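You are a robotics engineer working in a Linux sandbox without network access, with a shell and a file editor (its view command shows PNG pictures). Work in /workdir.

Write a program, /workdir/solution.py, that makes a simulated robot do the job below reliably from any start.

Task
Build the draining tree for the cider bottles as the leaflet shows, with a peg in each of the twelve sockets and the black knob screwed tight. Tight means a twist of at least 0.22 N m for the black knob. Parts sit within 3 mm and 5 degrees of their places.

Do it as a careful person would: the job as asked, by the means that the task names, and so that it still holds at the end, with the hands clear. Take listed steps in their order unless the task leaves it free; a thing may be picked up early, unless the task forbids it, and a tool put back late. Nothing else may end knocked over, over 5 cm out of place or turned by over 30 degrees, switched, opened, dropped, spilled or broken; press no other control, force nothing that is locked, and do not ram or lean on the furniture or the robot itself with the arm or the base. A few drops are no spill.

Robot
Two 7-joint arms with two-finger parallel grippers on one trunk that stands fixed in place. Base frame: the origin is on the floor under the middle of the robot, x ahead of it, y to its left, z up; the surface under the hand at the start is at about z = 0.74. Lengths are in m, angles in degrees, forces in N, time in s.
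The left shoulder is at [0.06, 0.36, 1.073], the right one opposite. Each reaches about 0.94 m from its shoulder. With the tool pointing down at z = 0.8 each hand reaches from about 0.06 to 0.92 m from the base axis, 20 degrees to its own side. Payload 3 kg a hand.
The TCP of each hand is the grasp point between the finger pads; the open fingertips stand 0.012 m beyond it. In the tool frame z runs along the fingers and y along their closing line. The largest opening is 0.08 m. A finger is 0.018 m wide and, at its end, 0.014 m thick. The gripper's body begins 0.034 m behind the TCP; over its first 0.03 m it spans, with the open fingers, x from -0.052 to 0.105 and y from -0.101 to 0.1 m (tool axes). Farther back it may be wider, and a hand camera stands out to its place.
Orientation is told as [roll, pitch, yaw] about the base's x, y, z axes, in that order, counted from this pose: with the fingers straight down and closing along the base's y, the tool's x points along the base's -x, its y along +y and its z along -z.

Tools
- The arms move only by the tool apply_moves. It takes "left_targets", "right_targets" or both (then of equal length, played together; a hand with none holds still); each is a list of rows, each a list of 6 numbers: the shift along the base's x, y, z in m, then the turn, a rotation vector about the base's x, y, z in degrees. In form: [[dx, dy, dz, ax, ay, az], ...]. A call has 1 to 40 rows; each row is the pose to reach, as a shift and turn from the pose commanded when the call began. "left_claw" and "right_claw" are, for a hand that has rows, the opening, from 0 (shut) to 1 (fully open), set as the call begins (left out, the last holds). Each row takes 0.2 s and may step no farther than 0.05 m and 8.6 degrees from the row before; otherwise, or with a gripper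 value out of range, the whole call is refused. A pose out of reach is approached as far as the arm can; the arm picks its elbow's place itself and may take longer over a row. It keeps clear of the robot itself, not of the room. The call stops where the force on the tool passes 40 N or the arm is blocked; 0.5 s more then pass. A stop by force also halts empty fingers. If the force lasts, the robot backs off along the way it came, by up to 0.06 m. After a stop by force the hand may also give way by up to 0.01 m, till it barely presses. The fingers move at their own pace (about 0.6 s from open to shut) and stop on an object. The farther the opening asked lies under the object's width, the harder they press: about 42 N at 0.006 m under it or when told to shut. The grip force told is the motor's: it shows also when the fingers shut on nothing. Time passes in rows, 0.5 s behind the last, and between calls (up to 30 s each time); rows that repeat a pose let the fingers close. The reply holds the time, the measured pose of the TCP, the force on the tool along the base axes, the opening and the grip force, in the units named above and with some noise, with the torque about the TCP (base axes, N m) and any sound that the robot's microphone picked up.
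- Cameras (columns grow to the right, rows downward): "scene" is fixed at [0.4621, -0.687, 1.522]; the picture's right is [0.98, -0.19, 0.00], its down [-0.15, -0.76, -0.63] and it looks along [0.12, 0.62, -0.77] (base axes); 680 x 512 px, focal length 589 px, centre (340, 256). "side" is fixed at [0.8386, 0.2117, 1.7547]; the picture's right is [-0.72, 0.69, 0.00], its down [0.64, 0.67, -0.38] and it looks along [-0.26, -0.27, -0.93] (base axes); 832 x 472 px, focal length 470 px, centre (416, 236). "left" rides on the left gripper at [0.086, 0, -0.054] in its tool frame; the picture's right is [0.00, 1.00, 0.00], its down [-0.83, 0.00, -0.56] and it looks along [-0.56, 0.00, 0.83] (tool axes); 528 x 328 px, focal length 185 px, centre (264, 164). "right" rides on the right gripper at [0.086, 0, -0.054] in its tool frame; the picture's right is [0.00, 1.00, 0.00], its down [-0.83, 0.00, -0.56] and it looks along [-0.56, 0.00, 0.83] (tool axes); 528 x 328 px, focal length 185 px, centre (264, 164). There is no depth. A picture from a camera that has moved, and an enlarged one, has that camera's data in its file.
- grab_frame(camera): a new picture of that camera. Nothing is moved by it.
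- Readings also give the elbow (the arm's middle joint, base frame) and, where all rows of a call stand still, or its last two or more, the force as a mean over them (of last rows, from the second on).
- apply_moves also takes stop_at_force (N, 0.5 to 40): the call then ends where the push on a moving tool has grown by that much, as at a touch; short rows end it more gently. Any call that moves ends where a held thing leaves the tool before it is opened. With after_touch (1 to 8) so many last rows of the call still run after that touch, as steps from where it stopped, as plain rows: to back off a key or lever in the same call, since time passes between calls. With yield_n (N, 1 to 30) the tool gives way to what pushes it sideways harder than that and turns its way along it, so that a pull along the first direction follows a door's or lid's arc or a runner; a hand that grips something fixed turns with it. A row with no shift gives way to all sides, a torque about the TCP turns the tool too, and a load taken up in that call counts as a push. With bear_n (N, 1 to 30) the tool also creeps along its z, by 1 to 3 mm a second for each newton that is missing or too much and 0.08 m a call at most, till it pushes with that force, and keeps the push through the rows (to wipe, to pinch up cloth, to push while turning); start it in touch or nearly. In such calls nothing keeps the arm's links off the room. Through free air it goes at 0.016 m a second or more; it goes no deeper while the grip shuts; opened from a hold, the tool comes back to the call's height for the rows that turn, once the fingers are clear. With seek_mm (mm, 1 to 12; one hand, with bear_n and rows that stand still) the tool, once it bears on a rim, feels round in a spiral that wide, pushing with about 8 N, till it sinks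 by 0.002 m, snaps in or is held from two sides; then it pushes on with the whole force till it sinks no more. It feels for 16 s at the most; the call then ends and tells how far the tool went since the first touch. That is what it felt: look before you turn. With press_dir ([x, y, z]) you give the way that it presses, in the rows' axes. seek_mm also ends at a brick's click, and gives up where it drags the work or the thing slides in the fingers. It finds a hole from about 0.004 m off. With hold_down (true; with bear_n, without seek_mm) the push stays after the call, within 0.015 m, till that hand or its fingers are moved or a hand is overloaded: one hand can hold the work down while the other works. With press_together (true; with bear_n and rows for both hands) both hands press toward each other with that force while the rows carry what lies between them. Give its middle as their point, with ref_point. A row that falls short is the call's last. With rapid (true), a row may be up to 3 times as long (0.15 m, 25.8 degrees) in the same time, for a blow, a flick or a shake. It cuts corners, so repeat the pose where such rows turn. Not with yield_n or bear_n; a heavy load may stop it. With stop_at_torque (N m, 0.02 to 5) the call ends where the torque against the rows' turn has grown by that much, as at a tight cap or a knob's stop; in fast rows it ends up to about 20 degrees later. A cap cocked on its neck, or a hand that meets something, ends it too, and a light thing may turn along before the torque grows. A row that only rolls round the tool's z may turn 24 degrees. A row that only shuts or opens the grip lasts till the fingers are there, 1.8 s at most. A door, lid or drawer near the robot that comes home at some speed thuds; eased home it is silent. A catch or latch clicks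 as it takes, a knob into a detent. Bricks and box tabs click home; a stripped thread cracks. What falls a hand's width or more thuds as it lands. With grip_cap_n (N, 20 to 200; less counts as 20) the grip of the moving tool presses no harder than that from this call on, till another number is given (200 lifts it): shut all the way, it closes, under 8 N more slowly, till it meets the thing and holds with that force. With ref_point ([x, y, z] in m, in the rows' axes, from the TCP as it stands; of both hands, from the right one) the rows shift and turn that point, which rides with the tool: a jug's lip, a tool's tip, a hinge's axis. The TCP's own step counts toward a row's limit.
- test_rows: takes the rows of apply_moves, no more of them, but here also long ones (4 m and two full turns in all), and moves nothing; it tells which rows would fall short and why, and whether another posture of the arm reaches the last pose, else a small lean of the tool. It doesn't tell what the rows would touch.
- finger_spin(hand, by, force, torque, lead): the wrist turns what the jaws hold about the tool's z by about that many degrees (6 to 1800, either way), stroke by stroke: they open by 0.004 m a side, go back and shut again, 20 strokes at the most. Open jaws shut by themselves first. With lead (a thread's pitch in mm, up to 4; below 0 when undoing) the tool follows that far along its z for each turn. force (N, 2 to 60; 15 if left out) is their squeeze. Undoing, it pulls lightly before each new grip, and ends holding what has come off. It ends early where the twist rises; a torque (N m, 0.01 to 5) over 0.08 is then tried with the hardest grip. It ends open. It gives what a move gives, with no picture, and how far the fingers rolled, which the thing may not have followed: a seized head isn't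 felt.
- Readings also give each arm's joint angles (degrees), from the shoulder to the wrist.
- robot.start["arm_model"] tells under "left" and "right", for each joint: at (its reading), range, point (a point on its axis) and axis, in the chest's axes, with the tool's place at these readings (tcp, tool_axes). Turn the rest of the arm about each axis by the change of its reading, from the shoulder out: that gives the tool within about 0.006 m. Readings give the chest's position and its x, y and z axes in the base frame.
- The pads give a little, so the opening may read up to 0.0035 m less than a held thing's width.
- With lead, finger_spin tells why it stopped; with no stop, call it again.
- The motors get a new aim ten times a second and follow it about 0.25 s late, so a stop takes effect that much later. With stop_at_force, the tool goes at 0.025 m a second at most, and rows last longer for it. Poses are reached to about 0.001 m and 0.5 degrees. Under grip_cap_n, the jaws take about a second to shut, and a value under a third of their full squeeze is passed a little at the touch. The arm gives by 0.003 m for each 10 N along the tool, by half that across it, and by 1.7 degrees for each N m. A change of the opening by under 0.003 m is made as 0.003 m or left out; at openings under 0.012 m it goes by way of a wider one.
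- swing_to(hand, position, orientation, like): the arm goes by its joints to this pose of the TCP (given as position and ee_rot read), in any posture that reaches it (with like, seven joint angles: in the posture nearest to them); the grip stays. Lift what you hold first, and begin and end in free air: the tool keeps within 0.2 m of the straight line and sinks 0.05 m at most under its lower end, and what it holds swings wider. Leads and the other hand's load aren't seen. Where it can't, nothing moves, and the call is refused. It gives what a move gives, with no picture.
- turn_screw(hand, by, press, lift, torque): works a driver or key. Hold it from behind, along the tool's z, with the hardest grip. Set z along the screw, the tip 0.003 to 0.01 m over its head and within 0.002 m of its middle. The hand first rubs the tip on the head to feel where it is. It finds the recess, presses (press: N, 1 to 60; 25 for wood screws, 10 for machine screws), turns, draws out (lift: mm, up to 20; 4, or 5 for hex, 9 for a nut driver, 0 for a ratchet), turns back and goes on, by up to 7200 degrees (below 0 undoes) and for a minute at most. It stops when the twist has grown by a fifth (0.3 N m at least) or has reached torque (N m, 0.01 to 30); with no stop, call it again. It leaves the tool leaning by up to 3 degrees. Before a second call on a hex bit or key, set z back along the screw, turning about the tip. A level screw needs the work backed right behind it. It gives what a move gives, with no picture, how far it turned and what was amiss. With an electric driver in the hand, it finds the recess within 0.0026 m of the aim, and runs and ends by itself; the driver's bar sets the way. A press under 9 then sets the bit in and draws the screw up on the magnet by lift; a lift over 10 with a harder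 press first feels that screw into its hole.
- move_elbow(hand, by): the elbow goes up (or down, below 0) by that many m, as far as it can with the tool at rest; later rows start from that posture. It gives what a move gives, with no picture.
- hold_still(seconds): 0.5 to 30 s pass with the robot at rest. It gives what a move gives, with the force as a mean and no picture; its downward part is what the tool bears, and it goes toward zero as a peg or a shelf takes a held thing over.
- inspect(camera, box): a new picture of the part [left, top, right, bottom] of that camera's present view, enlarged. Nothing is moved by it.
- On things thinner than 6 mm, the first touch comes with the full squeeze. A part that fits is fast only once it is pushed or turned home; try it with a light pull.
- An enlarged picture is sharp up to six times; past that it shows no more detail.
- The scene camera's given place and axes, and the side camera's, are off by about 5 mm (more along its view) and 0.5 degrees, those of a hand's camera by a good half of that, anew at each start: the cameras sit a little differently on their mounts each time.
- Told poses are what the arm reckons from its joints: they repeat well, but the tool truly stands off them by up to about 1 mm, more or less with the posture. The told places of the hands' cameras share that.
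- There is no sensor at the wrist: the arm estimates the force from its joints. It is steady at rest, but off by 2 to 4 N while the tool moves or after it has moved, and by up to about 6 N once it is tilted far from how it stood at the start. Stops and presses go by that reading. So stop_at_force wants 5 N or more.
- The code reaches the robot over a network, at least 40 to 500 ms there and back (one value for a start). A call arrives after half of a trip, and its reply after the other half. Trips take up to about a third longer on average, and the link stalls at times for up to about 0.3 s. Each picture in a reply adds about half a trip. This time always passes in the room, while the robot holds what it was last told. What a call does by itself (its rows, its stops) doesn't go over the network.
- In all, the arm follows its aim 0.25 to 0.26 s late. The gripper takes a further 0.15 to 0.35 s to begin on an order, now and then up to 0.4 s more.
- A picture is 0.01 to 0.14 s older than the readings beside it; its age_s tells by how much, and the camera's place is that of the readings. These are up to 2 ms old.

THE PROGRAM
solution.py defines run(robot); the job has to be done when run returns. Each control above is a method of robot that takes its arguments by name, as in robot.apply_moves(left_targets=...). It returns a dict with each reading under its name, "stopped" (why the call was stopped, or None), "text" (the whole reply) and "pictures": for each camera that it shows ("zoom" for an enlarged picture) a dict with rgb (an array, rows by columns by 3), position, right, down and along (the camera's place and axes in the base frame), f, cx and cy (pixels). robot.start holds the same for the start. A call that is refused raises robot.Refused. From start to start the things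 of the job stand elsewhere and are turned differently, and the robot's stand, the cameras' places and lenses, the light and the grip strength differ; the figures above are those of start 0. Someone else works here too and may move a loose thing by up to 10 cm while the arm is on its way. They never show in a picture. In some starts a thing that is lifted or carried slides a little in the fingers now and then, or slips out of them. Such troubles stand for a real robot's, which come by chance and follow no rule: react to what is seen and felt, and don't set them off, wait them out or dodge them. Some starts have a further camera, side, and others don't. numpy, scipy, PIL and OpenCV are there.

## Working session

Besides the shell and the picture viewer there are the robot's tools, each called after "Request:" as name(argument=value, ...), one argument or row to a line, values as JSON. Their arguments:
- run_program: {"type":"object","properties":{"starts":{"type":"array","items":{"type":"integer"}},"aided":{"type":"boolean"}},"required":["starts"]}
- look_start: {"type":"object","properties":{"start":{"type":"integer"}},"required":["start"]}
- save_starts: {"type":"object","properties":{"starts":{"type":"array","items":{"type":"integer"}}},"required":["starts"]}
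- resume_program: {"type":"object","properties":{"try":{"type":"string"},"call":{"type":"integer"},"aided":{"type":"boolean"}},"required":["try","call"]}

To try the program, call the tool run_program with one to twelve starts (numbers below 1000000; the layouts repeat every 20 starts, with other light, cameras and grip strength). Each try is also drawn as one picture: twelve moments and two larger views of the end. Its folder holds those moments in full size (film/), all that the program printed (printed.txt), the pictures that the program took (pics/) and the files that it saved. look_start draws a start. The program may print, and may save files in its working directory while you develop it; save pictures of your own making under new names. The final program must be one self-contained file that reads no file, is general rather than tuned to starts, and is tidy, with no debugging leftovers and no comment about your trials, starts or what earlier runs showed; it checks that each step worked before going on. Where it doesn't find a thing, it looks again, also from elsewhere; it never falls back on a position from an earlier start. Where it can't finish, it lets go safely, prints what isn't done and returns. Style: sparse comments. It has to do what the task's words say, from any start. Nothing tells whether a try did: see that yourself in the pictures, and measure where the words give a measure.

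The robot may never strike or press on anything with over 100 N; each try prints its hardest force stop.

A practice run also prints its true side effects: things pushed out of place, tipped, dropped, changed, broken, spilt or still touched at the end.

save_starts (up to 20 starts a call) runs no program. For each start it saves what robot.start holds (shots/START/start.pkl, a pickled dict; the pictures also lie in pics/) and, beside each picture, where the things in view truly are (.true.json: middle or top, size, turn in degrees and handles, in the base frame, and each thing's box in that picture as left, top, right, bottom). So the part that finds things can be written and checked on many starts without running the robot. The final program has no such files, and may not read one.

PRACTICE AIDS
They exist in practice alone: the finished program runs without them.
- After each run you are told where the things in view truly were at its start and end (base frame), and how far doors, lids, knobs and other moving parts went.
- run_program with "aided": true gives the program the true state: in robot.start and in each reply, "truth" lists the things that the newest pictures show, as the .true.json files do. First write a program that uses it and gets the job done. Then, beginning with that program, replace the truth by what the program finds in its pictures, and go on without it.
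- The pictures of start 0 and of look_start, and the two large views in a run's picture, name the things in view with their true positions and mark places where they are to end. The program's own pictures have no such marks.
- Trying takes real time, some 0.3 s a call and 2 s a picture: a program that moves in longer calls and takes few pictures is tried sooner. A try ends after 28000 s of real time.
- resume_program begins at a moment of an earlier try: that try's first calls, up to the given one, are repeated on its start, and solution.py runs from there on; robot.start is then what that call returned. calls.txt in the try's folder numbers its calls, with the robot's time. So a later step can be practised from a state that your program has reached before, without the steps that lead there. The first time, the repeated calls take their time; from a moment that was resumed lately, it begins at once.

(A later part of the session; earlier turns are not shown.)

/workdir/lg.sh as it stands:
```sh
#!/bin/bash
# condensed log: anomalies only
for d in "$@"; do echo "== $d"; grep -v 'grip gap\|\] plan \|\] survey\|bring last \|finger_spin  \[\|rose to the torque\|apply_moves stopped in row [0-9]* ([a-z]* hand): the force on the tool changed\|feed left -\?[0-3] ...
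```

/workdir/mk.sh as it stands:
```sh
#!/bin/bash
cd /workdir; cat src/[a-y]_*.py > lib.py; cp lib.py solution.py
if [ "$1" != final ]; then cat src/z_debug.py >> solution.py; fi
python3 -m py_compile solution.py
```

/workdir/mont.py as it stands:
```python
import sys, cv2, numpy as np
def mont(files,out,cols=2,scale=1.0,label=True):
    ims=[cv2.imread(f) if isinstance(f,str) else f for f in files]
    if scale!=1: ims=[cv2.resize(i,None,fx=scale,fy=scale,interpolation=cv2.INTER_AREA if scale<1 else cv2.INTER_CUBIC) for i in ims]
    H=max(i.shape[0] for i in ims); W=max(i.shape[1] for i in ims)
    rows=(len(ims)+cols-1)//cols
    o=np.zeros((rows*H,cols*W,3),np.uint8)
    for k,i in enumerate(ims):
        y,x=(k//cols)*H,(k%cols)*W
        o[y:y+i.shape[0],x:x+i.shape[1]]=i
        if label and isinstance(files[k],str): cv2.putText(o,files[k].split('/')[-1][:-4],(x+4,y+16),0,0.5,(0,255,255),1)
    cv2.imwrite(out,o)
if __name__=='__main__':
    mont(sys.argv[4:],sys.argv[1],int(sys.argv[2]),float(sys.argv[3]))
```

```bash
cd /workdir; cat src/l_plan.py; ./mk.sh; wc solution.py
```

```text
# ---------------------------------------------------------------- planning

CAMERA_BOX = (pose([0.092, 0, -0.064], MOUNT[:3, :3]), np.full(3, 0.0125))
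CORNERS = np.array(list(np.ndindex(2, 2, 2))) * 2 - 1
FAR = 0.03
SAFE_HEIGHT = 1.14


class Room:
    """The obstacles for one arm."""

    def __init__(self, things, far_edge, extra=np.zeros((0, 4))):
        balls = [np.column_stack([t.points, t.shape.balls[:, 3] + 0.008 * (t.kind == "leaflet")]) for t in things]
        self.balls = np.vstack(balls + [extra])
        self.tree, self.floors, self.far_edge = cKDTree(self.balls[:, :3]), floors(things), far_edge

    def around(self, centres, radius):
        """Free space round balls with these centres, least over the last but one axis."""
        distance, nearest = self.tree.query(centres, distance_upper_bound=np.max(radius) + FAR + 0.1)
        free = distance - np.append(self.balls[:, 3], 0)[nearest]
        free = np.minimum(free, np.minimum(centres[..., 2] - TABLE, self.far_edge + 0.04 - centres[..., 0]))
        return np.minimum((free - radius).min(-1), FAR)

    def tool_space(self, poses, gap):
        """Free space round the gripper at each pose: for the fingers, and for the rest."""
        boxes = [(pose((a + b) / 2), (b - a) / 2) for a, b in gripper(gap).boxes] + [CAMERA_BOX]
        near = self.balls[cKDTree(poses[:, :3, 3]).query(self.balls[:, :3])[0] < 0.4]
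        local = (near[:, :3] - poses[:, None, :3, 3]) @ poses[:, :3, :3]
        slack = near[:, 3] + FAR
        which, ball = np.nonzero((np.abs(local[..., 0] - 0.027) < 0.083 + slack)
                                 & (np.abs(local[..., 1]) < 0.102 + slack) & (local[..., 2] < 0.012 + slack))
        local, free = local[which, ball], np.full((len(boxes), len(poses)), FAR)
        for row, (B, half) in zip(free, boxes):
            beyond = np.abs(apply(inv(B), local)) - half
            np.minimum.at(row, which, norm(np.maximum(beyond, 0)) - near[ball, 3])
            corners = apply(B, CORNERS * half) @ poses[:, :3, :3].swapaxes(1, 2) + poses[:, None, :3, 3]
            air = corners[..., 2] - floor_under(corners, self.floors)
            row[:] = np.minimum(row, np.minimum(air, self.far_edge + 0.04 - corners[..., 0]).min(1))
        return free[:6].min(0), free[6:].min(0)

    def space(self, chain, postures, gap, load=None):
        """Free space round the arm, the gripper and its load (balls in the tool frame)."""
        poses, joints, _ = chain.forward(postures)
        free = np.minimum(np.minimum(*self.tool_space(poses, gap)), self.around(link_balls(joints), LINK_RADIUS))
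        if load is not None:
            centres = load[:, :3] @ poses[:, :3, :3].swapaxes(1, 2) + poses[:, None, :3, 3]
            free = np.minimum(free, self.around(centres, load[:, 3]))
        return free


def rate_strokes(chain, now, room, strokes, gap):
    """Cost of each straight stroke (a row of tool poses), and the posture in which to begin it."""
    count, steps = strokes.shape[:2]
    fingers, body = (f.reshape(count, steps).min(1) for f in room.tool_space(strokes.reshape(-1, 4, 4), gap))
    cost = 150 * np.maximum(0.015 - body, 0) + 300 * np.maximum(0.005 - fingers, 0)
    free = np.flatnonzero((fingers > 0.001) & (body > 0.0025))
    result, postures = np.full(count, np.inf), np.zeros((count, 7))
    if len(free) == 0:
        return result, postures
    seeds = np.array([[0, 15, 0, 100, 0, 70, wrist] for wrist in (-150, -45, 60)], float)
    index = np.repeat(free, len(seeds))
    first, reached = chain.solve(strokes[index, 0], np.tile(seeds, (len(free), 1)), 24, ease=0.3)
    q, strain = first, np.zeros(len(index))
    for k in range(steps):
        previous = q
        q, ok = chain.solve(strokes[index, k], q, 4)
        links = room.around(link_balls(chain.forward(q)[1]), LINK_RADIUS)
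        reached &= ok & (links > 0.01) & (chain.margin(q) > 5) & (np.abs(q - previous).max(1) < 30)
        strain = np.maximum(strain, np.maximum(22 - chain.margin(q), 0) ** 2 / 100 + 50 * (FAR - links))
    total = cost[index] + strain + np.abs(first - now).max(1) / 250 + np.abs(first[:, 2]) / 80
    total = np.where(reached, total, np.inf).reshape(len(free), -1)
    result[free] = total.min(1)
    postures[free] = first.reshape(len(free), -1, 7)[np.arange(len(free)), total.argmin(1)]
    return result, postures


def ladder(chain, q, direction):
    """Postures that take the tool from q along direction, as far as the arm reaches."""
    T, rungs = chain.forward(q[None])[0], [q]
    for distance in (0.04, 0.09, 0.15, 0.22, 0.3):
        rungs.append(chain.solve(pose(distance * direction) @ T, rungs[-1][None], 8)[0][0])
    return rungs[1:]


def joint_line(a, b):
    return np.linspace(a, b, int(np.abs(b - a).max() / 2) + 3)


def route(chain, room, start, goal, gap, load, rest):
    """Postures that lead to goal along straight lines of the joints, clear of all things."""
    def passable(i, j, clearance):
        if (i, j) not in spaces:
            spaces[i, j] = room.space(chain, joint_line(stops[i], stops[j]), gap, load).min()
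        return spaces[i, j] > min(clearance, tight[i], tight[j])

    stops, spaces = [start, goal, rest], {}
    for q in (start, goal):
        rungs = ladder(chain, q, UP)
        stops += rungs + ladder(chain, q, -chain.forward(q[None])[0][0, :3, 2])[:3]
        stops += [np.append(r[:6], goal[6] if q is start else start[6]) for r in rungs[2::2]]
    scatter = np.random.default_rng(0).normal(0, 15, (16, 7))
    stops = np.clip(np.vstack([stops, np.linspace(start, goal, 16) * 0.7 + 0.3 * rest + scatter]), chain.low, chain.high)
    space = room.space(chain, stops, gap, load)
    tight = np.append(0.9 * space[:2] - 0.001, np.full(len(stops) - 2, np.inf))
    for clearance in (0.022, 0.014, 0.007):
        usable = np.append([True, True], space[2:] > clearance)
        costs = (np.abs(stops[:, None] - stops).max(2) + 40) * np.outer(usable, usable)
        while True:
            previous, way = dijkstra(costs, indices=0, return_predecessors=True)[1], [1]
            if previous[1] < 0:
                break
            while way[0] != 0:
                way.insert(0, previous[way[0]])
            blocked = next((leg for leg in zip(way, way[1:]) if not passable(*leg, clearance)), None)
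            if blocked is None:
                return stops[way[1:]]
            costs[blocked] = 0
    return None


# width between the pads; height of the grasp point on the standing part, and tilts of the tool to try;
# heights at which a fallen part may be taken from the side
Grasp = namedtuple("Grasp", "width height tilts sideways")
GRASPS = {
    "hub": Grasp(0.026, 0.056, (0, 15, -15, 30, 45, 55), (0.058,)),
    "spacer": Grasp(0.026, 0.039, (0, 15, -15, 30, -30, 45), (0.035, 0.025)),
    "washer": Grasp(0.034, 0.0, (0, 15, -15, 30), (0.005, 0.016)),
    "knob": Grasp(0.039, 0.022, (0, 15, -15, 30), (0.0255, 0.016)),
    "peg": Grasp(0.010, 0.088, (0, 15, 30, -15, 45, -30, 60), (0.088, 0.1, 0.072, 0.055)),
}
CLEARANCE = 0.015
HOVER = 0.04
LEAD = 0.025
TURNS = np.arange(0, 360, 15)


def opening(part):
    return GRASPS[part.kind].width + (0.009 if part.askew else CLEARANCE)


def grips(kind, askew):
    """The tool's poses in the frame of a part, as (cost, pose)."""
    def reach(tilt):
        return 0.012 * abs(np.cos(np.radians(tilt))) + 0.009 * abs(np.sin(np.radians(tilt)))

    grasp = GRASPS[kind]
    for tilt in grasp.tilts:
        height = max(grasp.height, reach(tilt) + (0.0435 if kind == "hub" else 0.0015))
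        back = 0.0045 if tilt > 50 and kind == "hub" else 0
        yield abs(tilt) / 40 + 0.5 * (tilt < 0), pose([-back, 0, height], tool(0, tilt))
    for rank, height in enumerate(grasp.sideways if askew else ()):
        for tilt in (60, -60, 45, -45, 75, -75, 90, -90, 120, -120, 135, -135):
            back = np.sign(tilt) * max(reach(90 - tilt) + 0.002 - grasp.width / 2, 0)
            yield 1 + 0.5 * rank, pose([-back, 0, height], tool(0, tilt))


def takes(part, grip, step):
    """Ways to take the part in that grip from above, as (pose of the part, turn about its axis)."""
    ends = [part.T]
    if part.kind in ("peg", "spacer", "washer"):
        ends.append(part.T @ pose(2 * part.shape.middle, rot([180, 0, 0])))
    for T in ends:
        steepest = np.degrees(np.arctan2(T[2, 1], T[2, 0])) if 5 < lean_of(T) < 175 else 0
        for turn in steepest + np.arange(0, 360, step):
            R = (T @ spin(turn) @ grip)[:3, :3]
            if R[2, 2] < -0.49 and abs(R[2, 1]) < 0.3:
                yield T, turn


def pick_stroke(goal, least):
    top = max(TABLE + 0.15 - goal[2, 3], HOVER + 0.01, least)
    return along(UP, [top, (top + HOVER) / 2, HOVER, HOVER / 2, 0]) @ goal


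def place_strokes(seat, grip, turns, entry, last):
    """The part comes along the seat's axis from entry plus the lead down to last."""
    heights = along(UP, np.linspace(entry + LEAD, last, 4 + int((entry - last) / 0.04)))
    return np.array([seat @ spin(a) @ heights @ grip for a in turns])


def lowest_on_rod(rod, seat, grip, gap):
    """How near to its seat the part can be taken before the rod meets the gripper."""
    heights = np.arange(0.24, -0.001, -0.002)
    blocked = Room([rod], np.inf).tool_space(seat @ along(UP, heights) @ grip, gap)[1] < 0.003
    return heights[blocked.argmax() - 1] if blocked.any() else 0.0
 1867 11032 88911 solution.py
```

Request:
run_program(
  starts=[37,43,39,1,4,8],
  aided=true,
)

```text
start 37: the program ran to its end; ended at 726 s after 352 calls; force stops 0; side effects: none; picture: runs/020_start37/film.png
truly, at the start (base frame, m): enamel drip dish middle [0.621, 0.054, 0.856], turned 78.0 degrees; six-socket hub middle [0.344, 0.196, 0.773], turned 44.0 degrees; tree peg middle [0.537, 0.403, 0.799], turned -88.0 degrees; tree peg middle [0.539, 0.355, 0.799], turned -88.0 degrees; tree peg middle [0.541, 0.307, 0.799], turned -88.0 degrees; tree peg middle [0.585, 0.405, 0.799], turned -88.0 degrees; tree peg middle [0.587, 0.357, 0.799], turned -88.0 degrees; tree peg middle [0.589, 0.309, 0.799], turned -88.0 degrees; six-socket hub middle [0.645, -0.311, 0.773], turned -158.0 degrees; tree peg middle [0.377, -0.095, 0.799], turned -95.0 degrees; tree peg middle [0.373, -0.143, 0.799], turned -95.0 degrees; tree peg middle [0.369, -0.191, 0.799], turned -95.0 degrees; tree peg middle [0.425, -0.1, 0.799], turned -95.0 degrees; tree peg middle [0.421, -0.147, 0.799], turned -95.0 degrees; tree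 peg middle [0.416, -0.195, 0.799], turned -95.0 degrees; blue spacer middle [0.415, 0.317, 0.762], turned -28.0 degrees
truly, at the end (base frame, m): enamel drip dish middle [0.621, 0.054, 0.856], turned 78.0 degrees; six-socket hub middle [0.622, 0.054, 0.803], turned 120.0 degrees; tree peg middle [0.674, 0.055, 0.824], turned -71.0 degrees; tree peg middle [0.648, 0.1, 0.824], turned -53.0 degrees; tree peg middle [0.668, 0.077, 0.935], turned -104.0 degrees; tree peg middle [0.624, 0.106, 0.935], turned -116.0 degrees; tree peg middle [0.664, 0.025, 0.935], turned -124.0 degrees; tree peg middle [0.596, 0.009, 0.824], turned -122.0 degrees; six-socket hub middle [0.621, 0.054, 0.914], turned -94.0 degrees; tree peg middle [0.618, 0.002, 0.935], turned -29.0 degrees; tree peg middle [0.574, 0.031, 0.935], turned -123.0 degrees; tree peg middle [0.577, 0.083, 0.935], turned -52.0 degrees; tree peg middle [0.569, 0.054, 0.824], turned -12.0 degrees; tree peg middle [0.648, 0.009, 0.824], turned -150.0 degrees; tree peg middle [0.595, 0.099, 0.824], turned 31.0 degrees; blue spacer middle [0.621, 0.055, 0.858], turned -73.0 degrees

start 43: the program ran to its end; ended at 460 s after 237 calls; force stops 0; side effects: none; picture: runs/020_start43/film.png
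truly, at the start (base frame, m): enamel drip dish middle [0.562, 0.131, 0.856], turned -10.0 degrees; six-socket hub middle [0.542, 0.391, 0.773], turned 77.0 degrees; tree peg middle [0.304, 0.397, 0.799], turned -75.0 degrees; tree peg middle [0.316, 0.351, 0.799], turned -75.0 degrees; tree peg middle [0.329, 0.304, 0.799], turned -75.0 degrees; tree peg middle [0.351, 0.409, 0.799], turned -75.0 degrees; tree peg middle [0.363, 0.363, 0.799], turned -75.0 degrees; tree peg middle [0.375, 0.317, 0.799], turned -75.0 degrees; six-socket hub middle [0.543, -0.308, 0.773], turned -115.0 degrees; tree peg middle [0.406, -0.045, 0.799], turned -125.0 degrees; tree peg middle [0.378, -0.084, 0.799], turned -125.0 degrees; tree peg middle [0.35, -0.123, 0.799], turned -125.0 degrees; tree peg middle [0.445, -0.072, 0.799], turned -125.0 degrees; tree peg middle [0.417, -0.111, 0.799], turned -125.0 degrees; tree peg middle [0.389, -0.151, 0.799], turned -125.0 degrees; blue spacer middle [0.694, 0.308, 0.762], turned 50.0 degrees
truly, at the end (base frame, m): enamel drip dish middle [0.562, 0.131, 0.856], turned -10.0 degrees; six-socket hub middle [0.67, 0.322, 0.77], turned 151.0 degrees; tree peg middle [0.304, 0.397, 0.799], turned -75.0 degrees; tree peg middle [0.316, 0.351, 0.799], turned -75.0 degrees; tree peg middle [0.329, 0.304, 0.799], turned -75.0 degrees; tree peg middle [0.351, 0.409, 0.799], turned -75.0 degrees; tree peg middle [0.511, 0.122, 0.824], turned -7.0 degrees; tree peg middle [0.53, 0.171, 0.824], turned -88.0 degrees; six-socket hub middle [0.563, 0.131, 0.803], turned -110.0 degrees; tree peg middle [0.545, 0.081, 0.824], turned -130.0 degrees; tree peg middle [0.378, -0.084, 0.799], turned -125.0 degrees; tree peg middle [0.35, -0.123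, 0.799], turned -125.0 degrees; tree peg middle [0.615, 0.14, 0.824], turned -63.0 degrees; tree peg middle [0.597, 0.09, 0.824], turned -70.0 degrees; tree peg middle [0.581, 0.18, 0.824], turned -43.0 degrees; blue spacer middle [0.718, 0.31, 0.762], turned 76.0 degrees
the hub has slipped out of the fingers; trying again
no hand can take a spacer; trying again
no hand can take a spacer; trying again
no hand can take a spacer; trying again
no hand can take a spacer; trying again
no hand can take a spacer; trying again
no hand can take a spacer; trying again
no hand can take a spacer; trying again
no hand can take a spacer; trying again
no hand can take a spacer; trying again
no hand can take a spacer; trying again
no hand can take a spacer; trying again
no hand can take a spacer; trying again
no hand can take a spacer; trying again
no hand can take a spacer; trying again
Stopped: no spacer could be put in. Not done: the spacer, the upper hub, the washer, the knob, the upper pegs.

start 39: the program ran to its end; ended at 704 s after 343 calls; force stops 0; side effects: none; picture: runs/020_start39/film.png
truly, at the start (base frame, m): enamel drip dish middle [0.473, 0.097, 0.856], turned -106.0 degrees; six-socket hub middle [0.637, 0.324, 0.773], turned 134.0 degrees; tree peg middle [0.422, 0.422, 0.799], turned -104.0 degrees; tree peg middle [0.411, 0.376, 0.799], turned -104.0 degrees; tree peg middle [0.4, 0.329, 0.799], turned -104.0 degrees; tree peg middle [0.469, 0.411, 0.799], turned -104.0 degrees; tree peg middle [0.458, 0.364, 0.799], turned -104.0 degrees; tree peg middle [0.446, 0.318, 0.799], turned -104.0 degrees; six-socket hub middle [0.576, -0.121, 0.773], turned -103.0 degrees; tree peg middle [0.351, -0.117, 0.799], turned -115.0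 degrees; tree peg middle [0.331, -0.161, 0.799], turned -115.0 degrees; tree peg middle [0.31, -0.204, 0.799], turned -115.0 degrees; tree peg middle [0.394, -0.138, 0.799], turned -115.0 degrees; tree peg middle [0.374, -0.181, 0.799], turned -115.0 degrees; tree peg middle [0.354, -0.225, 0.799], turned -115.0 degrees; blue spacer middle [0.667, 0.485, 0.762], turned 110.0 degrees
truly, at the end (base frame, m): enamel drip dish middle [0.473, 0.097, 0.856], turned -106.0 degrees; six-socket hub middle [0.474, 0.098, 0.803], turned 90.0 degrees; tree peg middle [0.42, 0.096, 0.935], turned -147.0 degrees; tree peg middle [0.446, 0.142, 0.935], turned -126.0 degrees; tree peg middle [0.428, 0.072, 0.824], turned -37.0 degrees; tree peg middle [0.519, 0.124, 0.824], turned -61.0 degrees; tree peg middle [0.498, 0.143, 0.935], turned -85.0 degrees; tree peg middle [0.428, 0.124, 0.824], turned -120.0 degrees; six-socket hub middle [0.473, 0.097, 0.914], turned -119.0 degrees; tree peg middle [0.525, 0.098, 0.935], turned -97.0 degrees; tree peg middle [0.447, 0.051, 0.935], turned -162.0 degrees; tree peg middle [0.5, 0.052, 0.935], turned -68.0 degrees; tree peg middle [0.519, 0.072, 0.824], turned -105.0 degrees; tree peg middle [0.474, 0.045, 0.824], turned -110.0 degrees; tree peg middle [0.474, 0.15, 0.824], turned -28.0 degrees; blue spacer middle [0.473, 0.098, 0.858], turned 49.0 degrees

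start 1: the program ran to its end; ended at 648 s after 340 calls; force stops 0; side effects: none; picture: runs/020_start1/film.png
truly, at the start (base frame, m): enamel drip dish middle [0.5, 0.054, 0.856], turned -117.0 degrees; six-socket hub middle [0.703, 0.317, 0.773], turned -53.0 degrees; tree peg middle [0.532, 0.372, 0.799], turned -92.0 degrees; tree peg middle [0.531, 0.324, 0.799], turned -92.0 degrees; tree peg middle [0.529, 0.276, 0.799], turned -92.0 degrees; tree peg middle [0.58, 0.37, 0.799], turned -92.0 degrees; tree peg middle [0.579, 0.322, 0.799], turned -92.0 degrees; tree peg middle [0.577, 0.274, 0.799], turned -92.0 degrees; six-socket hub middle [0.662, -0.205, 0.773], turned -22.0 degrees; tree peg middle [0.487, -0.204, 0.799], turned -89.0 degrees; tree peg middle [0.487, -0.252, 0.799], turned -89.0 degrees; tree peg middle [0.488, -0.3, 0.799], turned -89.0 degrees; tree peg middle [0.535, -0.203, 0.799], turned -89.0 degrees; tree peg middle [0.535, -0.251, 0.799], turned -89.0 degrees; tree peg middle [0.536, -0.299, 0.799], turned -89.0 degrees; blue spacer middle [0.359, 0.238, 0.762], turned 32.0 degrees
truly, at the end (base frame, m): enamel drip dish middle [0.5, 0.054, 0.856], turned -117.0 degrees; six-socket hub middle [0.501, 0.054, 0.803], turned -90.0 degrees; tree peg middle [0.526, 0.1, 0.935], turned -52.0 degrees; tree peg middle [0.546, 0.028, 0.824], turned -50.0 degrees; tree peg middle [0.455, 0.027, 0.824], turned 138.0 degrees; tree peg middle [0.475, 0.008, 0.935], turned -168.0 degrees; tree peg middle [0.546, 0.079, 0.824], turned -58.0 degrees; tree peg middle [0.474, 0.099, 0.935], turned -24.0 degrees; six-socket hub middle [0.5, 0.054, 0.914], turned 1.0 degrees; tree peg middle [0.448, 0.053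, 0.935], turned -145.0 degrees; tree peg middle [0.501, 0.106, 0.824], turned 48.0 degrees; tree peg middle [0.455, 0.08, 0.824], turned 43.0 degrees; tree peg middle [0.5, 0.001, 0.824], turned -70.0 degrees; tree peg middle [0.553, 0.055, 0.935], turned -47.0 degrees; tree peg middle [0.527, 0.009, 0.935], turned -127.0 degrees; blue spacer middle [0.5, 0.054, 0.858], turned -13.0 degrees

start 4: the program ran to its end; ended at 689 s after 364 calls; force stops 0; side effects: none; picture: runs/020_start4/film.png
truly, at the start (base frame, m): enamel drip dish middle [0.591, 0.009, 0.856], turned 117.0 degrees; six-socket hub middle [0.714, 0.313, 0.773], turned 34.0 degrees; tree peg middle [0.541, 0.357, 0.799], turned -119.0 degrees; tree peg middle [0.518, 0.315, 0.799], turned -119.0 degrees; tree peg middle [0.495, 0.272, 0.799], turned -119.0 degrees; tree peg middle [0.583, 0.334, 0.799], turned -119.0 degrees; tree peg middle [0.56, 0.292, 0.799], turned -119.0 degrees; tree peg middle [0.537, 0.249, 0.799], turned -119.0 degrees; six-socket hub middle [0.65, -0.35, 0.773], turned 133.0 degrees; tree peg middle [0.497, -0.219, 0.799], turned -103.0 degrees; tree peg middle [0.486, -0.266, 0.799], turned -103.0 degrees; tree peg middle [0.475, -0.312, 0.799], turned -103.0 degrees; tree peg middle [0.544, -0.23, 0.799], turned -103.0 degrees; tree peg middle [0.533, -0.276, 0.799], turned -103.0 degrees; tree peg middle [0.522, -0.323, 0.799], turned -103.0 degrees; blue spacer middle [0.346, 0.2, 0.762], turned 34.0 degrees
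truly, at the end (base frame, m): enamel drip dish middle [0.592, 0.009, 0.856], turned 117.0 degrees; six-socket hub middle [0.592, 0.009, 0.803], turned 24.0 degrees; tree peg middle [0.612, -0.039, 0.935], turned -101.0 degrees; tree peg middle [0.598, 0.061, 0.824], turned -107.0 degrees; tree peg middle [0.559, -0.033, 0.935], turned 166.0 degrees; tree peg middle [0.623, 0.051, 0.935], turned -75.0 degrees; tree peg middle [0.54, 0.015, 0.935], turned 118.0 degrees; tree peg middle [0.64, 0.031, 0.824], turned -47.0 degrees; six-socket hub middle [0.591, 0.009, 0.914], turned 173.0 degrees; tree peg middle [0.643, 0.003, 0.935], turned -84.0 degrees; tree peg middle [0.571, 0.057, 0.935], turned -64.0 degrees; tree peg middle [0.549, 0.039, 0.824], turned 124.0 degrees; tree peg middle [0.587, -0.043, 0.824], turned -86.0 degrees; tree peg middle [0.544, -0.012, 0.824], turned -42.0 degrees; tree peg middle [0.635, -0.022, 0.824], turned -126.0 degrees; blue spacer middle [0.592, 0.008, 0.858], turned 4.0 degrees

start 8: the program ran to its end; ended at 756 s after 360 calls; force stops 0; side effects: none; picture: runs/020_start8/film.png
truly, at the start (base frame, m): enamel drip dish middle [0.54, 0.088, 0.856], turned -96.0 degrees; six-socket hub middle [0.735, 0.121, 0.773], turned -39.0 degrees; tree peg middle [0.42, 0.402, 0.799], turned -57.0 degrees; tree peg middle [0.447, 0.362, 0.799], turned -57.0 degrees; tree peg middle [0.473, 0.322, 0.799], turned -57.0 degrees; tree peg middle [0.461, 0.428, 0.799], turned -57.0 degrees; tree peg middle [0.487, 0.388, 0.799], turned -57.0 degrees; tree peg middle [0.513, 0.348, 0.799], turned -57.0 degrees; six-socket hub middle [0.662, -0.162, 0.773], turned 65.0 degrees; tree peg middle [0.466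, -0.115, 0.799], turned -58.0 degrees; tree peg middle [0.492, -0.155, 0.799], turned -58.0 degrees; tree peg middle [0.517, -0.196, 0.799], turned -58.0 degrees; tree peg middle [0.507, -0.089, 0.799], turned -58.0 degrees; tree peg middle [0.533, -0.13, 0.799], turned -58.0 degrees; tree peg middle [0.558, -0.171, 0.799], turned -58.0 degrees; blue spacer middle [0.591, 0.297, 0.762], turned 45.0 degrees
truly, at the end (base frame, m): enamel drip dish middle [0.54, 0.088, 0.856], turned -96.0 degrees; six-socket hub middle [0.541, 0.088, 0.803], turned -39.0 degrees; tree peg middle [0.488, 0.098, 0.935], turned -86.0 degrees; tree peg middle [0.506, 0.049, 0.935], turned -166.0 degrees; tree peg middle [0.591, 0.078, 0.935], turned -113.0 degrees; tree peg middle [0.574, 0.128, 0.935], turned -48.0 degrees; tree peg middle [0.589, 0.107, 0.824], turned 1.0 degrees; tree peg middle [0.532, 0.036, 0.824], turned -79.0 degrees; six-socket hub middle [0.54, 0.088, 0.914], turned 109.0 degrees; tree peg middle [0.522, 0.138, 0.935], turned -3.0 degrees; tree peg middle [0.557, 0.039, 0.935], turned -35.0 degrees; tree peg middle [0.492, 0.068, 0.824], turned 88.0 degrees; tree peg middle [0.582, 0.055, 0.824], turned -59.0 degrees; tree peg middle [0.549, 0.14, 0.824], turned -7.0 degrees; tree peg middle [0.5, 0.121, 0.824], turned 53.0 degrees; blue spacer middle [0.54, 0.087, 0.858], turned 29.0 degrees
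```

```bash
cd /workdir; W=210 ./lg.sh runs/020_start43 | head -70; W=170 ./lg.sh runs/020_start37 runs/020_start39 runs/020_start1 runs/020_start4 runs/020_start8
```

```text
== runs/020_start43
[50|36] left swing_to stopped (left hand): the held thing left the tool; the commanded pose is no ['heard: thud'] p[ 586.9 242.6 1006.1] gap 0.0
[53|37] bring: TROUBLE the hub has slipped out of the fingers
[64|48] search hub 1 cpu 2.7 0.82[672 321 770]L125 0.63[669 321 780]L25 0.50[672 324 776]L66 0.41[672 321 773]L180
[77|52] search hub 2 cpu 5.2 0.86[671 322 770]L125 0.42[671 322 776]L66 0.42[668 322 773]L0 0.42[668 319 780]L25
[77|52] recover hub found L126 at[670.5 322.3 770.1] truth[0.5 0.3 0.1] dyaw 0.1 cpu 10.1
[124|70] fit#21 seated hub share 0.00 d[-0. 0. 0.] r[0. 0. 0.] at[560.6 129. 770. ] L0 truth[-2.4 -2. 0. ] dyaw 15.0
[133|76] thread hub 14.3 truth[-0.4 -0. 0. ] dyaw -0.7 cpu 29.1
[272|182] advance: TROUBLE no hand can take a spacer
[286|187] advance: TROUBLE no hand can take a spacer
[299|191] advance: TROUBLE no hand can take a spacer
[313|195] advance: TROUBLE no hand can take a spacer
[325|199] advance: TROUBLE no hand can take a spacer
[337|203] advance: TROUBLE no hand can take a spacer
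[351|207] advance: TROUBLE no hand can take a spacer
[365|211] advance: TROUBLE no hand can take a spacer
[379|215] advance: TROUBLE no hand can take a spacer
[393|219] advance: TROUBLE no hand can take a spacer
[407|223] advance: TROUBLE no hand can take a spacer
[421|227] advance: TROUBLE no hand can take a spacer
[435|231] advance: TROUBLE no hand can take a spacer
[448|235] advance: TROUBLE no hand can take a spacer
[448|235] install: TROUBLE no spacer could be put in
[460|237] real 584 cpu 159
== runs/020_start37
[80|44] fit#15 seated hub share 0.00 d[-0. -0. 0.] r[0. 0. 0.] at[619.6 52.6 770. ] L0 truth[-2.4 -2.4 0. ] dyaw 29.0
[90|50] thread hub 0.6 truth[-0.4 -0.4 0. ] dyaw -0.4 cpu 5.8
[139|79] SLID peg [-0.7 -0. 17.8] [ 0. -0.6 0. ] n9 0.67 0.69 0.65 0.69 0.75 0.72 0.78 0.76 0.58
[146|84] feed left -5.1 F[-0.3, -2.6, -1.3] cpu 0.0
[148|87] fit#26 seated peg share 0.47 d[ 0. -0.1 -0. ] r[ 0.3 -0.4 0. ] at[629.4 38.1 779.6] L35 truth[-0.4 2.7 0.8]
[179|106] fit#30 seated peg share 0.43 d[ 0.2 0.2 -0. ] r[-0.7 0.1 0. ] at[632.1 70.2 779.5] L35 truth[ 0.1 -2.1 0.5]
[266|163] fit#43 seated peg share 0.45 d[ 0.1 0.1 -0. ] r[-0.5 -1.1 0. ] at[602.1 54.5 779.6] L34 truth[1.4 1.9 1.2]
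[302|187] thread spacer -3.2 truth[-1.7 -0.9 0. ] dyaw -3.2 cpu 2.6
[329|204] thread hub -3.2 truth[-1.7 -0.8 0. ] dyaw -3.2 26.1 truth[-0.2 0.3 0. ] dyaw 0.1 cpu 3.7
[357|221] thread washer -3.2 truth[-1.7 -0.8 0. ] dyaw -3.2 26.1 truth[-0.2 0.3 0. ] dyaw 0.1 cpu 2.1
[562|242] thread knob -3.2 truth[-1.9 -0.1 0. ] dyaw -3.2 26.1 truth[-0.4 1. 0. ] dyaw 0.1 cpu 1.6
[641|294] fit#72 seated peg share 0.41 d[-0.1 -0.1 0. ] r[ 0.3 -0. 0. ] at[623.8 72.5 890.7] L35 truth[ 3.3 -2.1 0.7]
[726|352] real 899 cpu 65
== runs/020_start39
[78|44] fit#15 seated hub share 0.00 d[0. 0. 0.] r[0. 0. 0.] at[470.9 96.1 770. ] L0 truth[-2.1 -1.9 0. ] dyaw -0.0
[86|50] thread hub -30.3 truth[-0.1 0.1 0. ] dyaw -0.3 cpu 5.7
[158|101] fit#28 seated peg share 0.45 d[0.1 0.1 0. ] r[-0.8 1.2 0. ] at[472.7 116.3 779.6] L36 truth[ 2.4 -0.1 -0.1]
[237|151] REFUSED swing_to it found no way there; nothing moved q [62.2 52.8 2.5 64.4 -2.3 62.8 48.4] to [ 41.5 4.3 37.7 126.3 -63.5 36.2 20.4]
[255|161] fit#41 seated peg share 0.46 d[ 0.6 -0.2 -0.1] r[-0.4 2.1 0. ] at[458.1 89.4 779.2] L37 truth[ 1.8 1. -0.9]
[288|180] thread spacer -28.9 truth[ 0.5 0.5 -0. ] dyaw 1.1 cpu 2.3
[319|197] thread hub -28.9 truth[ 0.6 0.7 -0. ] dyaw 1.1 1.3 truth[-0.4 0.6 0. ] dyaw 0.3 cpu 4.3
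[346|213] thread washer -28.9 truth[ 0.4 0.4 -0. ] dyaw 1.1 1.3 truth[-0.5 0.3 0. ] dyaw 0.3 cpu 2.0
[542|232] thread knob -28.9 truth[ 0.6 0.8 -0. ] dyaw 1.1 1.3 truth[-0.3 0.6 0. ] dyaw 0.3 cpu 1.7
[640|302] fit#73 seated peg share 0.39 d[ 0.1 -0.1 -0. ] r[1.1 0.1 0. ] at[463. 81.6 890.5] L35 truth[-0.2 3.4 0.5]
[703|342] real 902 cpu 64
== runs/020_start1
[70|44] fit#15 seated hub share 0.00 d[0. 0. 0.] r[0. 0. 0.] at[497.9 51.9 770. ] L0 truth[-2.1 -2.1 0. ] dyaw -0.0
[78|50] thread hub -29.1 truth[-0.1 -0.1 0. ] dyaw 0.9 cpu 6.3
[102|67] fit#20 seated peg share 0.45 d[0.3 0.2 0. ] r[-0.2 1.1 0. ] at[517.3 44.5 779.5] L36 truth[ 0.2 0. -0.1]
[262|178] thread spacer -30.0 truth[-1.3 -0.3 0. ] dyaw 0.0 cpu 2.2
[286|195] thread hub -30.0 truth[-1.1 -0.3 0. ] dyaw 0.0 1.0 truth[-0.3 -0.1 0. ] dyaw -0.0 cpu 2.7
[311|212] thread washer -30.0 truth[-1. -0.4 0. ] dyaw 0.0 1.0 truth[-0.3 -0.1 0. ] dyaw -0.0 cpu 2.2
[503|233] thread knob -30.0 truth[-1.1 -0.6 0. ] dyaw 0.0 1.0 truth[-0.3 -0.4 0. ] dyaw -0.0 cpu 1.7
[648|340] real 844 cpu 58
== runs/020_start4
[11|18] fit#8 settle spacer share 0.45 d[-1.8 -0.9 -0. ] r[ 0. -0. -0.] at[348.5 202.1 740. ] L0 truth[2.5 2.2 0.5]
[58|39] fit#15 measure_rod rod share 0.43 d[-0.2 0.1 -0.3] r[ 0. 0. -0.] at[592.2 7.5 739.7] L0 truth[ 1.2 -1.5 -0.3]
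[94|65] fit#16 seated hub share 0.00 d[-0. 0. 0.] r[ 0. 0. -0.] at[590.2 5.4 770. ] L0 truth[-1.8 -3.6 0. ] dyaw 9.0
[102|71] thread hub 20.9 truth[ 0.2 -1.6 0. ] dyaw -0.1 cpu 6.1
[178|125] fit#29 seated peg share 0.46 d[0.2 0.1 0. ] r[ 0.6 0.3 -0. ] at[592.8 29.1 779.5] L35 truth[1.9 0.5 0.4]
[216|153] REFUSED swing_to it found no way there; nothing moved q [ 16.9 -19.4 0.4 140.8 85.3 9.8 78.3] to [ 51.2 16.6 -9.6 126.4 135.2 -3.8 98.2]
[285|197] thread spacer 23.1 truth[ 2.9 -1.1 0. ] dyaw -0.9 cpu 2.6
[309|214] thread hub 23.1 truth[ 2.8 -1.1 0. ] dyaw -0.9 52.7 truth[ 0.6 -1.3 0. ] dyaw -0.3 cpu 3.0
[344|234] thread washer 23.1 truth[ 1.5 -0.4 0. ] dyaw -0.9 52.7 truth[-0.7 -0.6 0. ] dyaw -0.3 cpu 2.5
[542|254] thread knob 23.1 truth[ 1.2 -0.2 0. ] dyaw -0.9 52.7 truth[ 0.1 -0.4 0. ] dyaw -0.3 cpu 1.4
[689|363] real 865 cpu 56
== runs/020_start8
[83|45] fit#15 seated hub share 0.00 d[-0. -0. 0.] r[0. 0. 0.] at[538.7 85.7 770. ] L0 truth[-2.3 -2.3 -0. ] dyaw 15.0
[92|51] thread hub 14.9 truth[-0.3 -0.3 -0. ] dyaw -0.1 cpu 6.1
[118|68] fit#20 seated peg share 0.43 d[0.1 0.1 0. ] r[-0.5 0.7 0. ] at[559.8 92. 779.6] L36 truth[ 0.9 -1.7 0.2]
[155|90] fit#25 seated peg share 0.30 d[ 0.1 -0. 0.1] r[ 0.7 0.9 -0. ] at[553.5 74.3 779.6] L36 truth[-2.8 -1.7 0.1]
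[299|179] SLID spacer [-2.7 0.1 3.3] [-0. -1.5 -0. ] n9 0.70 0.83 0.19 0.23 0.23 0.22 0.21 0.16 0.19
[311|187] thread spacer 19.1 truth[-1.1 0.2 -0. ] dyaw -1.9 cpu 3.5
[340|204] thread hub 19.1 truth[-1.4 1.1 -0. ] dyaw -1.9 49.7 truth[ 0.5 0.8 -0. ] dyaw 0.7 cpu 3.2
[353|211] fit#53 settle washer share 0.11 d[-1. 0.2 -0. ] r[0. 0. 0.] at[ 756.8 -191.9 740. ] L0
[358|215] find washer cpu 0.3
[358|215] pick again cpu 0.6
[383|231] thread washer 19.1 truth[-1.3 0.8 -0. ] dyaw -1.9 49.7 truth[ 0.6 0.4 -0. ] dyaw 0.7 cpu 4.4
[584|251] thread knob 19.1 truth[-1.4 0.4 -0. ] dyaw -1.9 49.7 truth[ 0.5 0. -0. ] dyaw 0.7 cpu 1.5
[601|263] SLID peg [-0.1 -0.1 3.1] [-0. -1.2 0. ] n9 0.78 0.85 0.71 0.71 0.65 0.69 0.64 0.70 0.64
[725|341] fit#82 seated peg share 0.48 d[ 0.2 -0. 0.1] r[-0.6 0.8 0. ] at[529.1 73. 890.6] L36 truth[ 2.6 -0.9 0.2]
[755|360] real 923 cpu 64
```

View /workdir/runs/020_start43/film.png

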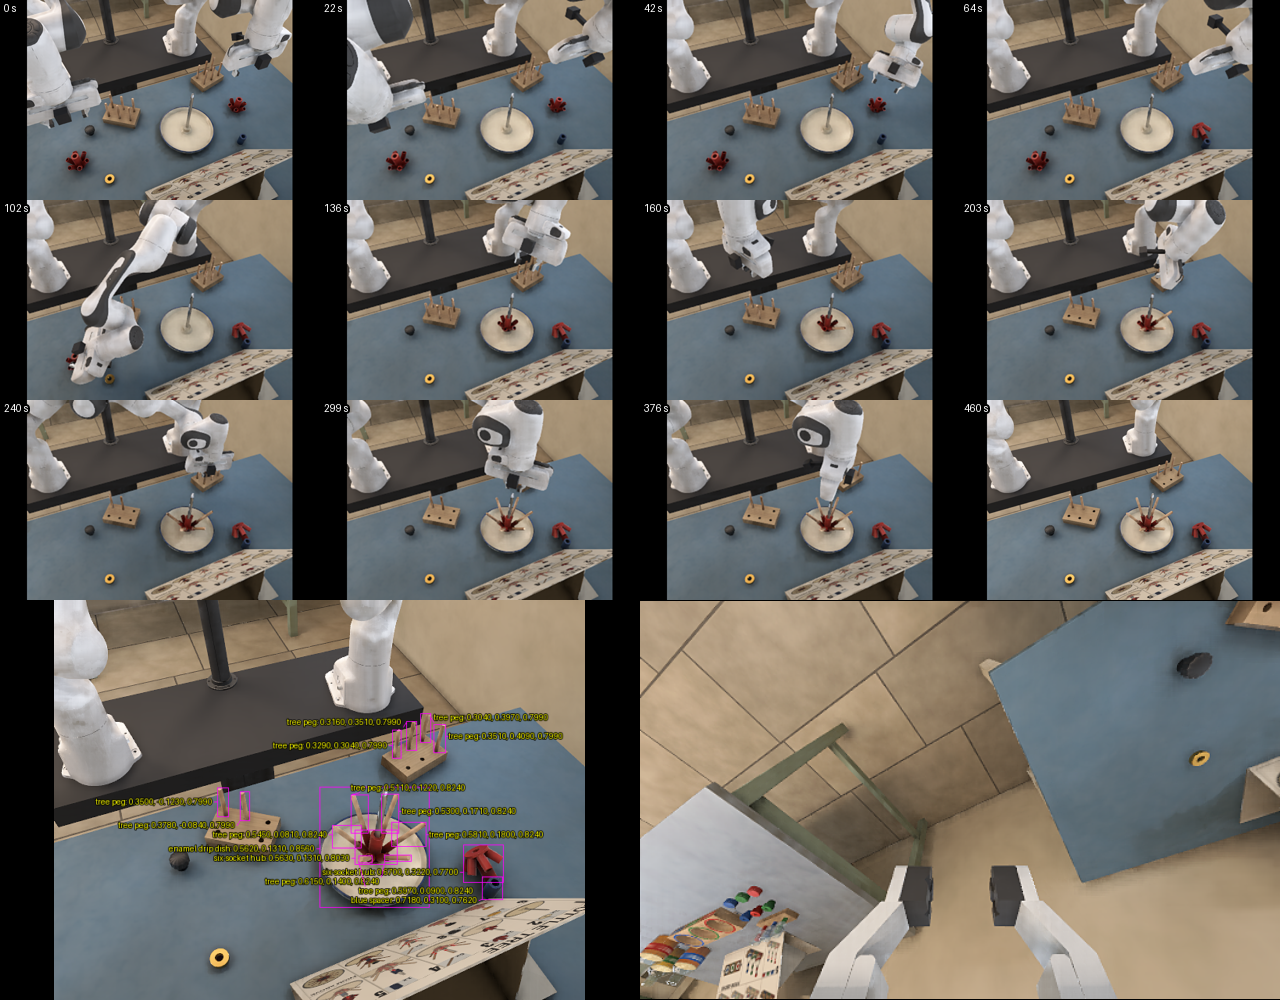

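```bash
cd /workdir; grep -n 'plan ' runs/020_start43/log.txt | cut -c1-150 | head -12; ls runs/020_start43 | grep plan; python3 mont.py v/a.jpg 2 1 runs/020_start43/fit021.jpg runs/020_start37/fit015.jpg runs/020_start8/fit025.jpg runs/020_start37/fit030.jpg; cat mock.py
```

```text
13:[31|25] plan hub to dish left cost 5.26 tilt 55 lean 55 h 58 at[542.8 389.7 740. ] q[ -17.   10.   -0.  142.   84.   53. -146.] cpu 1.7
26:[77|52] plan NONE hub to dish cpu 1.6
27:[77|52] plan NONE hub to table cpu 3.1
28:[77|52] plan NONE hub to lying cpu 5.4
29:[77|52] plan hub to dish left cost 4.57 tilt 55 lean 55 h 58 at[ 545.  -308.4  740. ] q[  36.   60.   16.   64.   52.   51. -105.] cpu 1.2
40:[133|76] plan peg to hub left cost 0.44 tilt 0 lean 0 h 88 at[446.4 -73.9 744. ] q[ 42.  20.   6. 121.  -3.  39. -45.] cpu 0.8
48:[157|94] plan peg to hub left cost 0.35 tilt 0 lean 0 h 88 at[ 416.1 -111.8  744. ] q[ 47.  22.   6. 118.  -4.  40. -10.] cpu 0.7
57:[178|111] plan peg to hub left cost 0.60 tilt 0 lean 0 h 88 at[ 389.1 -151.1  744. ] q[ 52.  24.   5. 115.  -3.  42.  84.] cpu 0.6
66:[200|128] plan peg to hub left cost 0.72 tilt 0 lean 0 h 88 at[406.5 -44.7 744. ] q[ 43.  14.   6. 131.  -2.  36.  76.] cpu 1.2
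75:[220|145] plan peg to hub right cost 1.00 tilt 0 lean 0 h 88 at[377.3 315.7 744. ] q[63. 47.  2. 74. -2. 59. 81.] cpu 1.3
84:[251|165] plan peg to hub right cost 0.31 tilt 0 lean 0 h 88 at[364.1 362.4 744. ] q[66. 57.  2. 56. -2. 67. 83.] cpu 0.7
93:[272|182] plan NONE spacer to dish cpu 1.8
plan52.pkl
import sys,os,pickle,importlib.util,numpy as np
import lib as L
from lib import *
COL=dict(hub=(130,35,30),spacer=(40,55,90),washer=(200,170,70),knob=(45,46,48),peg=(185,150,115),dish=(205,200,182),rod=(130,128,120),block=(145,120,92),leaflet=(180,172,155))
class Refused(Exception): pass
class Mock:
    Refused=Refused
    def __init__(s,n,events=None):
        s.start=pickle.load(open(f'/workdir/shots/{n}/start.pkl','rb')); lay=pickle.load(open(f'/workdir/lay/{n}.pkl','rb')); s.near=lay['near']
        s.th=[]; s.t=0; s.rng=np.random.default_rng(n); s.events=events; s.worst=1; s.nspin=0; s.picks=0
        for k,T in lay['things']:
            t=Thing(k,T); s.th.append(t)
            if k=='dish': s.dish=t; s.th.append(Thing('rod',T,t))
            if k=='block': s.th+=[Thing('peg',T@H,t) for H in HOLES]
        s.ch={h:Chain(s.start,h) for h in HANDS}; s.q={h:np.array(s.start[h+'_joint angles'],float) for h in HANDS}
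        s.gap={h:0.08 for h in HANDS}; s.held={h:None for h in HANDS}; s.hold={}
        s.mount={h:pose(MOUNT[:3,3]+s.rng.normal(0,0.002,3),rot(s.rng.normal(0,0.17,3))@MOUNT[:3,:3]) for h in HANDS}
    def T(s,h): return s.ch[h].forward(s.q[h][None])[0][0]
    def reply(s,stopped=None,**k):
        r=dict(stopped=stopped,text='',time_s=s.t,**k)
        for h in HANDS:
            T=s.T(h); r[h+'_position']=T[:3,3].round(4).tolist(); r[h+'_ee_rot']=Rotation.from_matrix(T[:3,:3]@DOWNWARD).as_euler('xyz',degrees=True).round(1).tolist()
            r[h+'_joint angles']=s.q[h].round(1).tolist(); r[h+'_finger_gap']=s.gap[h]; r[h+'_ft_force']=[0,0,0]
        return r
    def setq(s,h,q):
        s.q[h]=q
        if s.held[h]: s.held[h].T=s.T(h)@s.hold[h]
    def watch(s,h,qs,what):
        f=Room([t for t in s.th if t is not s.held[h]],s.near+0.72).space(s.ch[h],np.array(qs),s.gap[h]).min()
        if f<-0.0015: print(f'  mock: {h} touches something in {what} at t={s.t:.0f}: {f*1000:.1f}')
    def stack_top(s,p): return TABLE+BOSS_TOP+sum(HEIGHTS[t.kind] for t in s.th if t.kind in HEIGHTS and t.base is s.dish and t is not p)
    def sunk(s,p):
        if p.kind=='peg':
            for hub in [t for t in s.th if t.kind=='hub' and t.base is s.dish]:
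                for S in SOCKETS:
                    for e in(0,0.11):
                        x=apply(inv(hub.T@S),apply(p.T,[0,0,e]))
                        if norm(x[:2])<0.007 and -0.04<x[2]<0: return (-x[2]-(0.03 if norm(x[:2])<0.0025 else 0)),hub
        elif norm((p.T-s.dish.T)[:2,3])<0.012:
            z=min(p.T[2,3],apply(p.T,[0,0,HEIGHTS[p.kind]])[2]); off=norm((p.T-s.dish.T)[:2,3])
            return (TABLE+ROD_TOP if off>0.003 else TABLE+SHOULDER if off>0.0015 and p.kind!='knob' else s.stack_top(p)+0.008*(p.kind=='knob'))-z,s.dish
        return TABLE-p.points[:,2].min()-0.0005,None
    def apply_moves(s,stop_at_force=None,**k):
        h='left' if 'left_targets' in k else 'right'; rows=np.array(k[h+'_targets'],float); assert len(rows)<=40
        d=np.diff(np.vstack([np.zeros(6),rows]),axis=0); assert norm(d[:,:3]).max()<=0.05
        if h+'_claw' in k:
            g=k[h+'_claw']*0.08; p=s.held[h]
            if p and g>s.gap[h]:
                s.held[h]=None; _,p.base=s.sunk(p)
                if p.base is s.dish: p.T=pose([*s.dish.T[:2,3],s.stack_top(p)])@spin(yaw_of(p.T))
            elif not p:
                for t in s.th:
                    if t.kind in GRASPS and g<GRASPS[t.kind].width<s.gap[h]:
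                        x=apply(inv(s.T(h)),apply(t.T,np.outer(np.linspace(0,HEIGHTS.get(t.kind,0.11),40),UP)))
                        m=(np.abs(x[:,0])<0.009)&(np.abs(x[:,1])<s.gap[h]/2)&(np.abs(x[:,2]-0.003)<0.009)
                        if m.any(): s.held[h]=t; s.hold[h]=pose([0,-x[m,1].mean(),0])@inv(s.T(h))@t.T; t.base=None; g=GRASPS[t.kind].width-0.001; s.picks+=1; break
            else: g=s.gap[h]
            s.gap[h]=g
        T0=s.T(h); qs=[s.q[h]]; prev=np.zeros(6)
        for r in rows:
            for f in np.linspace(0,1,(int(norm((r-prev)[:3])/0.001) if stop_at_force and s.held[h] else 0)+2)[1:]:
                x=prev+(r-prev)*f; q,ok=s.ch[h].solve(pose(T0[:3,3]+x[:3],rot(x[3:])@T0[:3,:3])[None],s.q[h][None],5)
                b=s.sunk(s.held[h])[0] if s.held[h] else 0
                old=s.q[h]; s.setq(h,q[0])
                if s.held[h] and s.sunk(s.held[h])[0]>max(b,0.0005)+1e-4: s.setq(h,old); s.watch(h,qs,'rows'); return s.reply('force')
            if not ok[0]: print('  mock: row out of reach',s.t)
            prev=r; qs.append(s.q[h]); s.t+=0.2
        s.watch(h,qs,'rows'); s.t+=0.5
        if s.events: s.events(s,h,'rows')
        return s.reply()
    def swing_to(s,hand,position,orientation,like):
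        s.watch(hand,joint_line(s.q[hand],np.array(like)),'swing'); s.t+=1+np.abs(s.q[hand]-like).max()/50; s.setq(hand,np.array(like))
        if s.events: s.events(s,hand,'swing')
        return s.reply()
    def finger_spin(s,hand,**k):
        s.nspin+=1; s.t+=60; s.apply_moves(**{hand+'_targets':[[0]*6],hand+'_claw':0.7})
        return s.reply('the twist at the wrist rose to the torque asked for' if s.nspin>2 else None)
    def render(s,h,box):
        z=528/(box[2]-box[0]); P=dict(rgb=np.zeros((328,528,3)),f=185.1*z,cx=(264-box[0])*z,cy=(164-box[1])*z)
        T=s.T(h); v=View(P,T@s.mount[h]); uv=np.stack(np.meshgrid(np.arange(528)+.5,np.arange(328)+.5),-1).reshape(-1,2); R=v.ray(uv)
        g=v.ground(uv,TABLE); dist=norm(g-v.eye); on=(g[:,0]>s.near)&(g[:,0]<s.near+0.72)&(g[:,1]>-0.6)&(g[:,1]<0.7)
        im=np.where(on[:,None],[85.,105,118],[150.,135,110]); y=s.gap[h]/2
        B=[(t.shape,t.T,COL[t.kind]) for t in s.th]+[(Shape(None,boxes=mirrored([((-.0087,y,-.00605),(.0087,y+.00817,.009)),((.008,y,-.00605),(.00871,y+.00933,.009))])),T,(50,50,50)),
           (Shape(None,boxes=mirrored([((-.0086,y+.00817,-.036),(.0086,y+.014,.009))])+[((-.02,-.1,-.11),(.02,.1,-.034))],spacing=0.05),T,(210,210,210))]
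        for sh,Tb,c in B:
            e=apply(inv(Tb),v.eye); r=R@Tb[:3,:3]; i=np.flatnonzero(norm(np.cross(r,sh.middle-e))<sh.radius)
            if len(i): d=sh.hits(e,r[i]); m=(d<dist[i])&(d>0); dist[i[m]]=d[m]; im[i[m]]=c
        P['rgb']=np.clip(cv2.GaussianBlur(im.reshape(328,528,3),(0,0),0.8)+s.rng.normal(0,2,(328,528,3)),0,255).astype(np.uint8); return P
    def grab_frame(s,camera): return s.reply(pictures={camera:s.render(camera,[0,0,528,328])})
    def inspect(s,camera,box): return s.reply(pictures={'zoom':s.render(camera,box)})
    def verdict(s):
        on=[t for t in s.th if t.base is s.dish and t.kind!='rod']; on.sort(key=lambda t:t.T[2,3]); hubs=[t for t in on if t.kind=='hub']
        return ' '.join(t.kind for t in on)+f" pegs {[sum(t.base is h for t in s.th) for h in hubs]} stagger {wrap(yaw_of(hubs[-1].T)-yaw_of(hubs[0].T)-30,60) if hubs else 0:.1f} t={s.t:.0f}"
def go(n,events=None,tag=''):
    d=f'/workdir/mk/{n}{tag}'; os.system(f'rm -rf {d}'); os.makedirs(d); os.chdir(d)
    sp=importlib.util.spec_from_file_location('sol','/workdir/solution.py'); m=importlib.util.module_from_spec(sp); sp.loader.exec_module(m)
    r=Mock(n,events); m.run(r); print(n,tag,r.verdict(),open('log.txt').read().split('\n')[-2]); os.system("grep -h 'CRASH\\|TROUBLE' log.txt | cut -c1-220 | head -5")
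if __name__=='__main__':
    for n in sys.argv[1:]: go(int(n))
```

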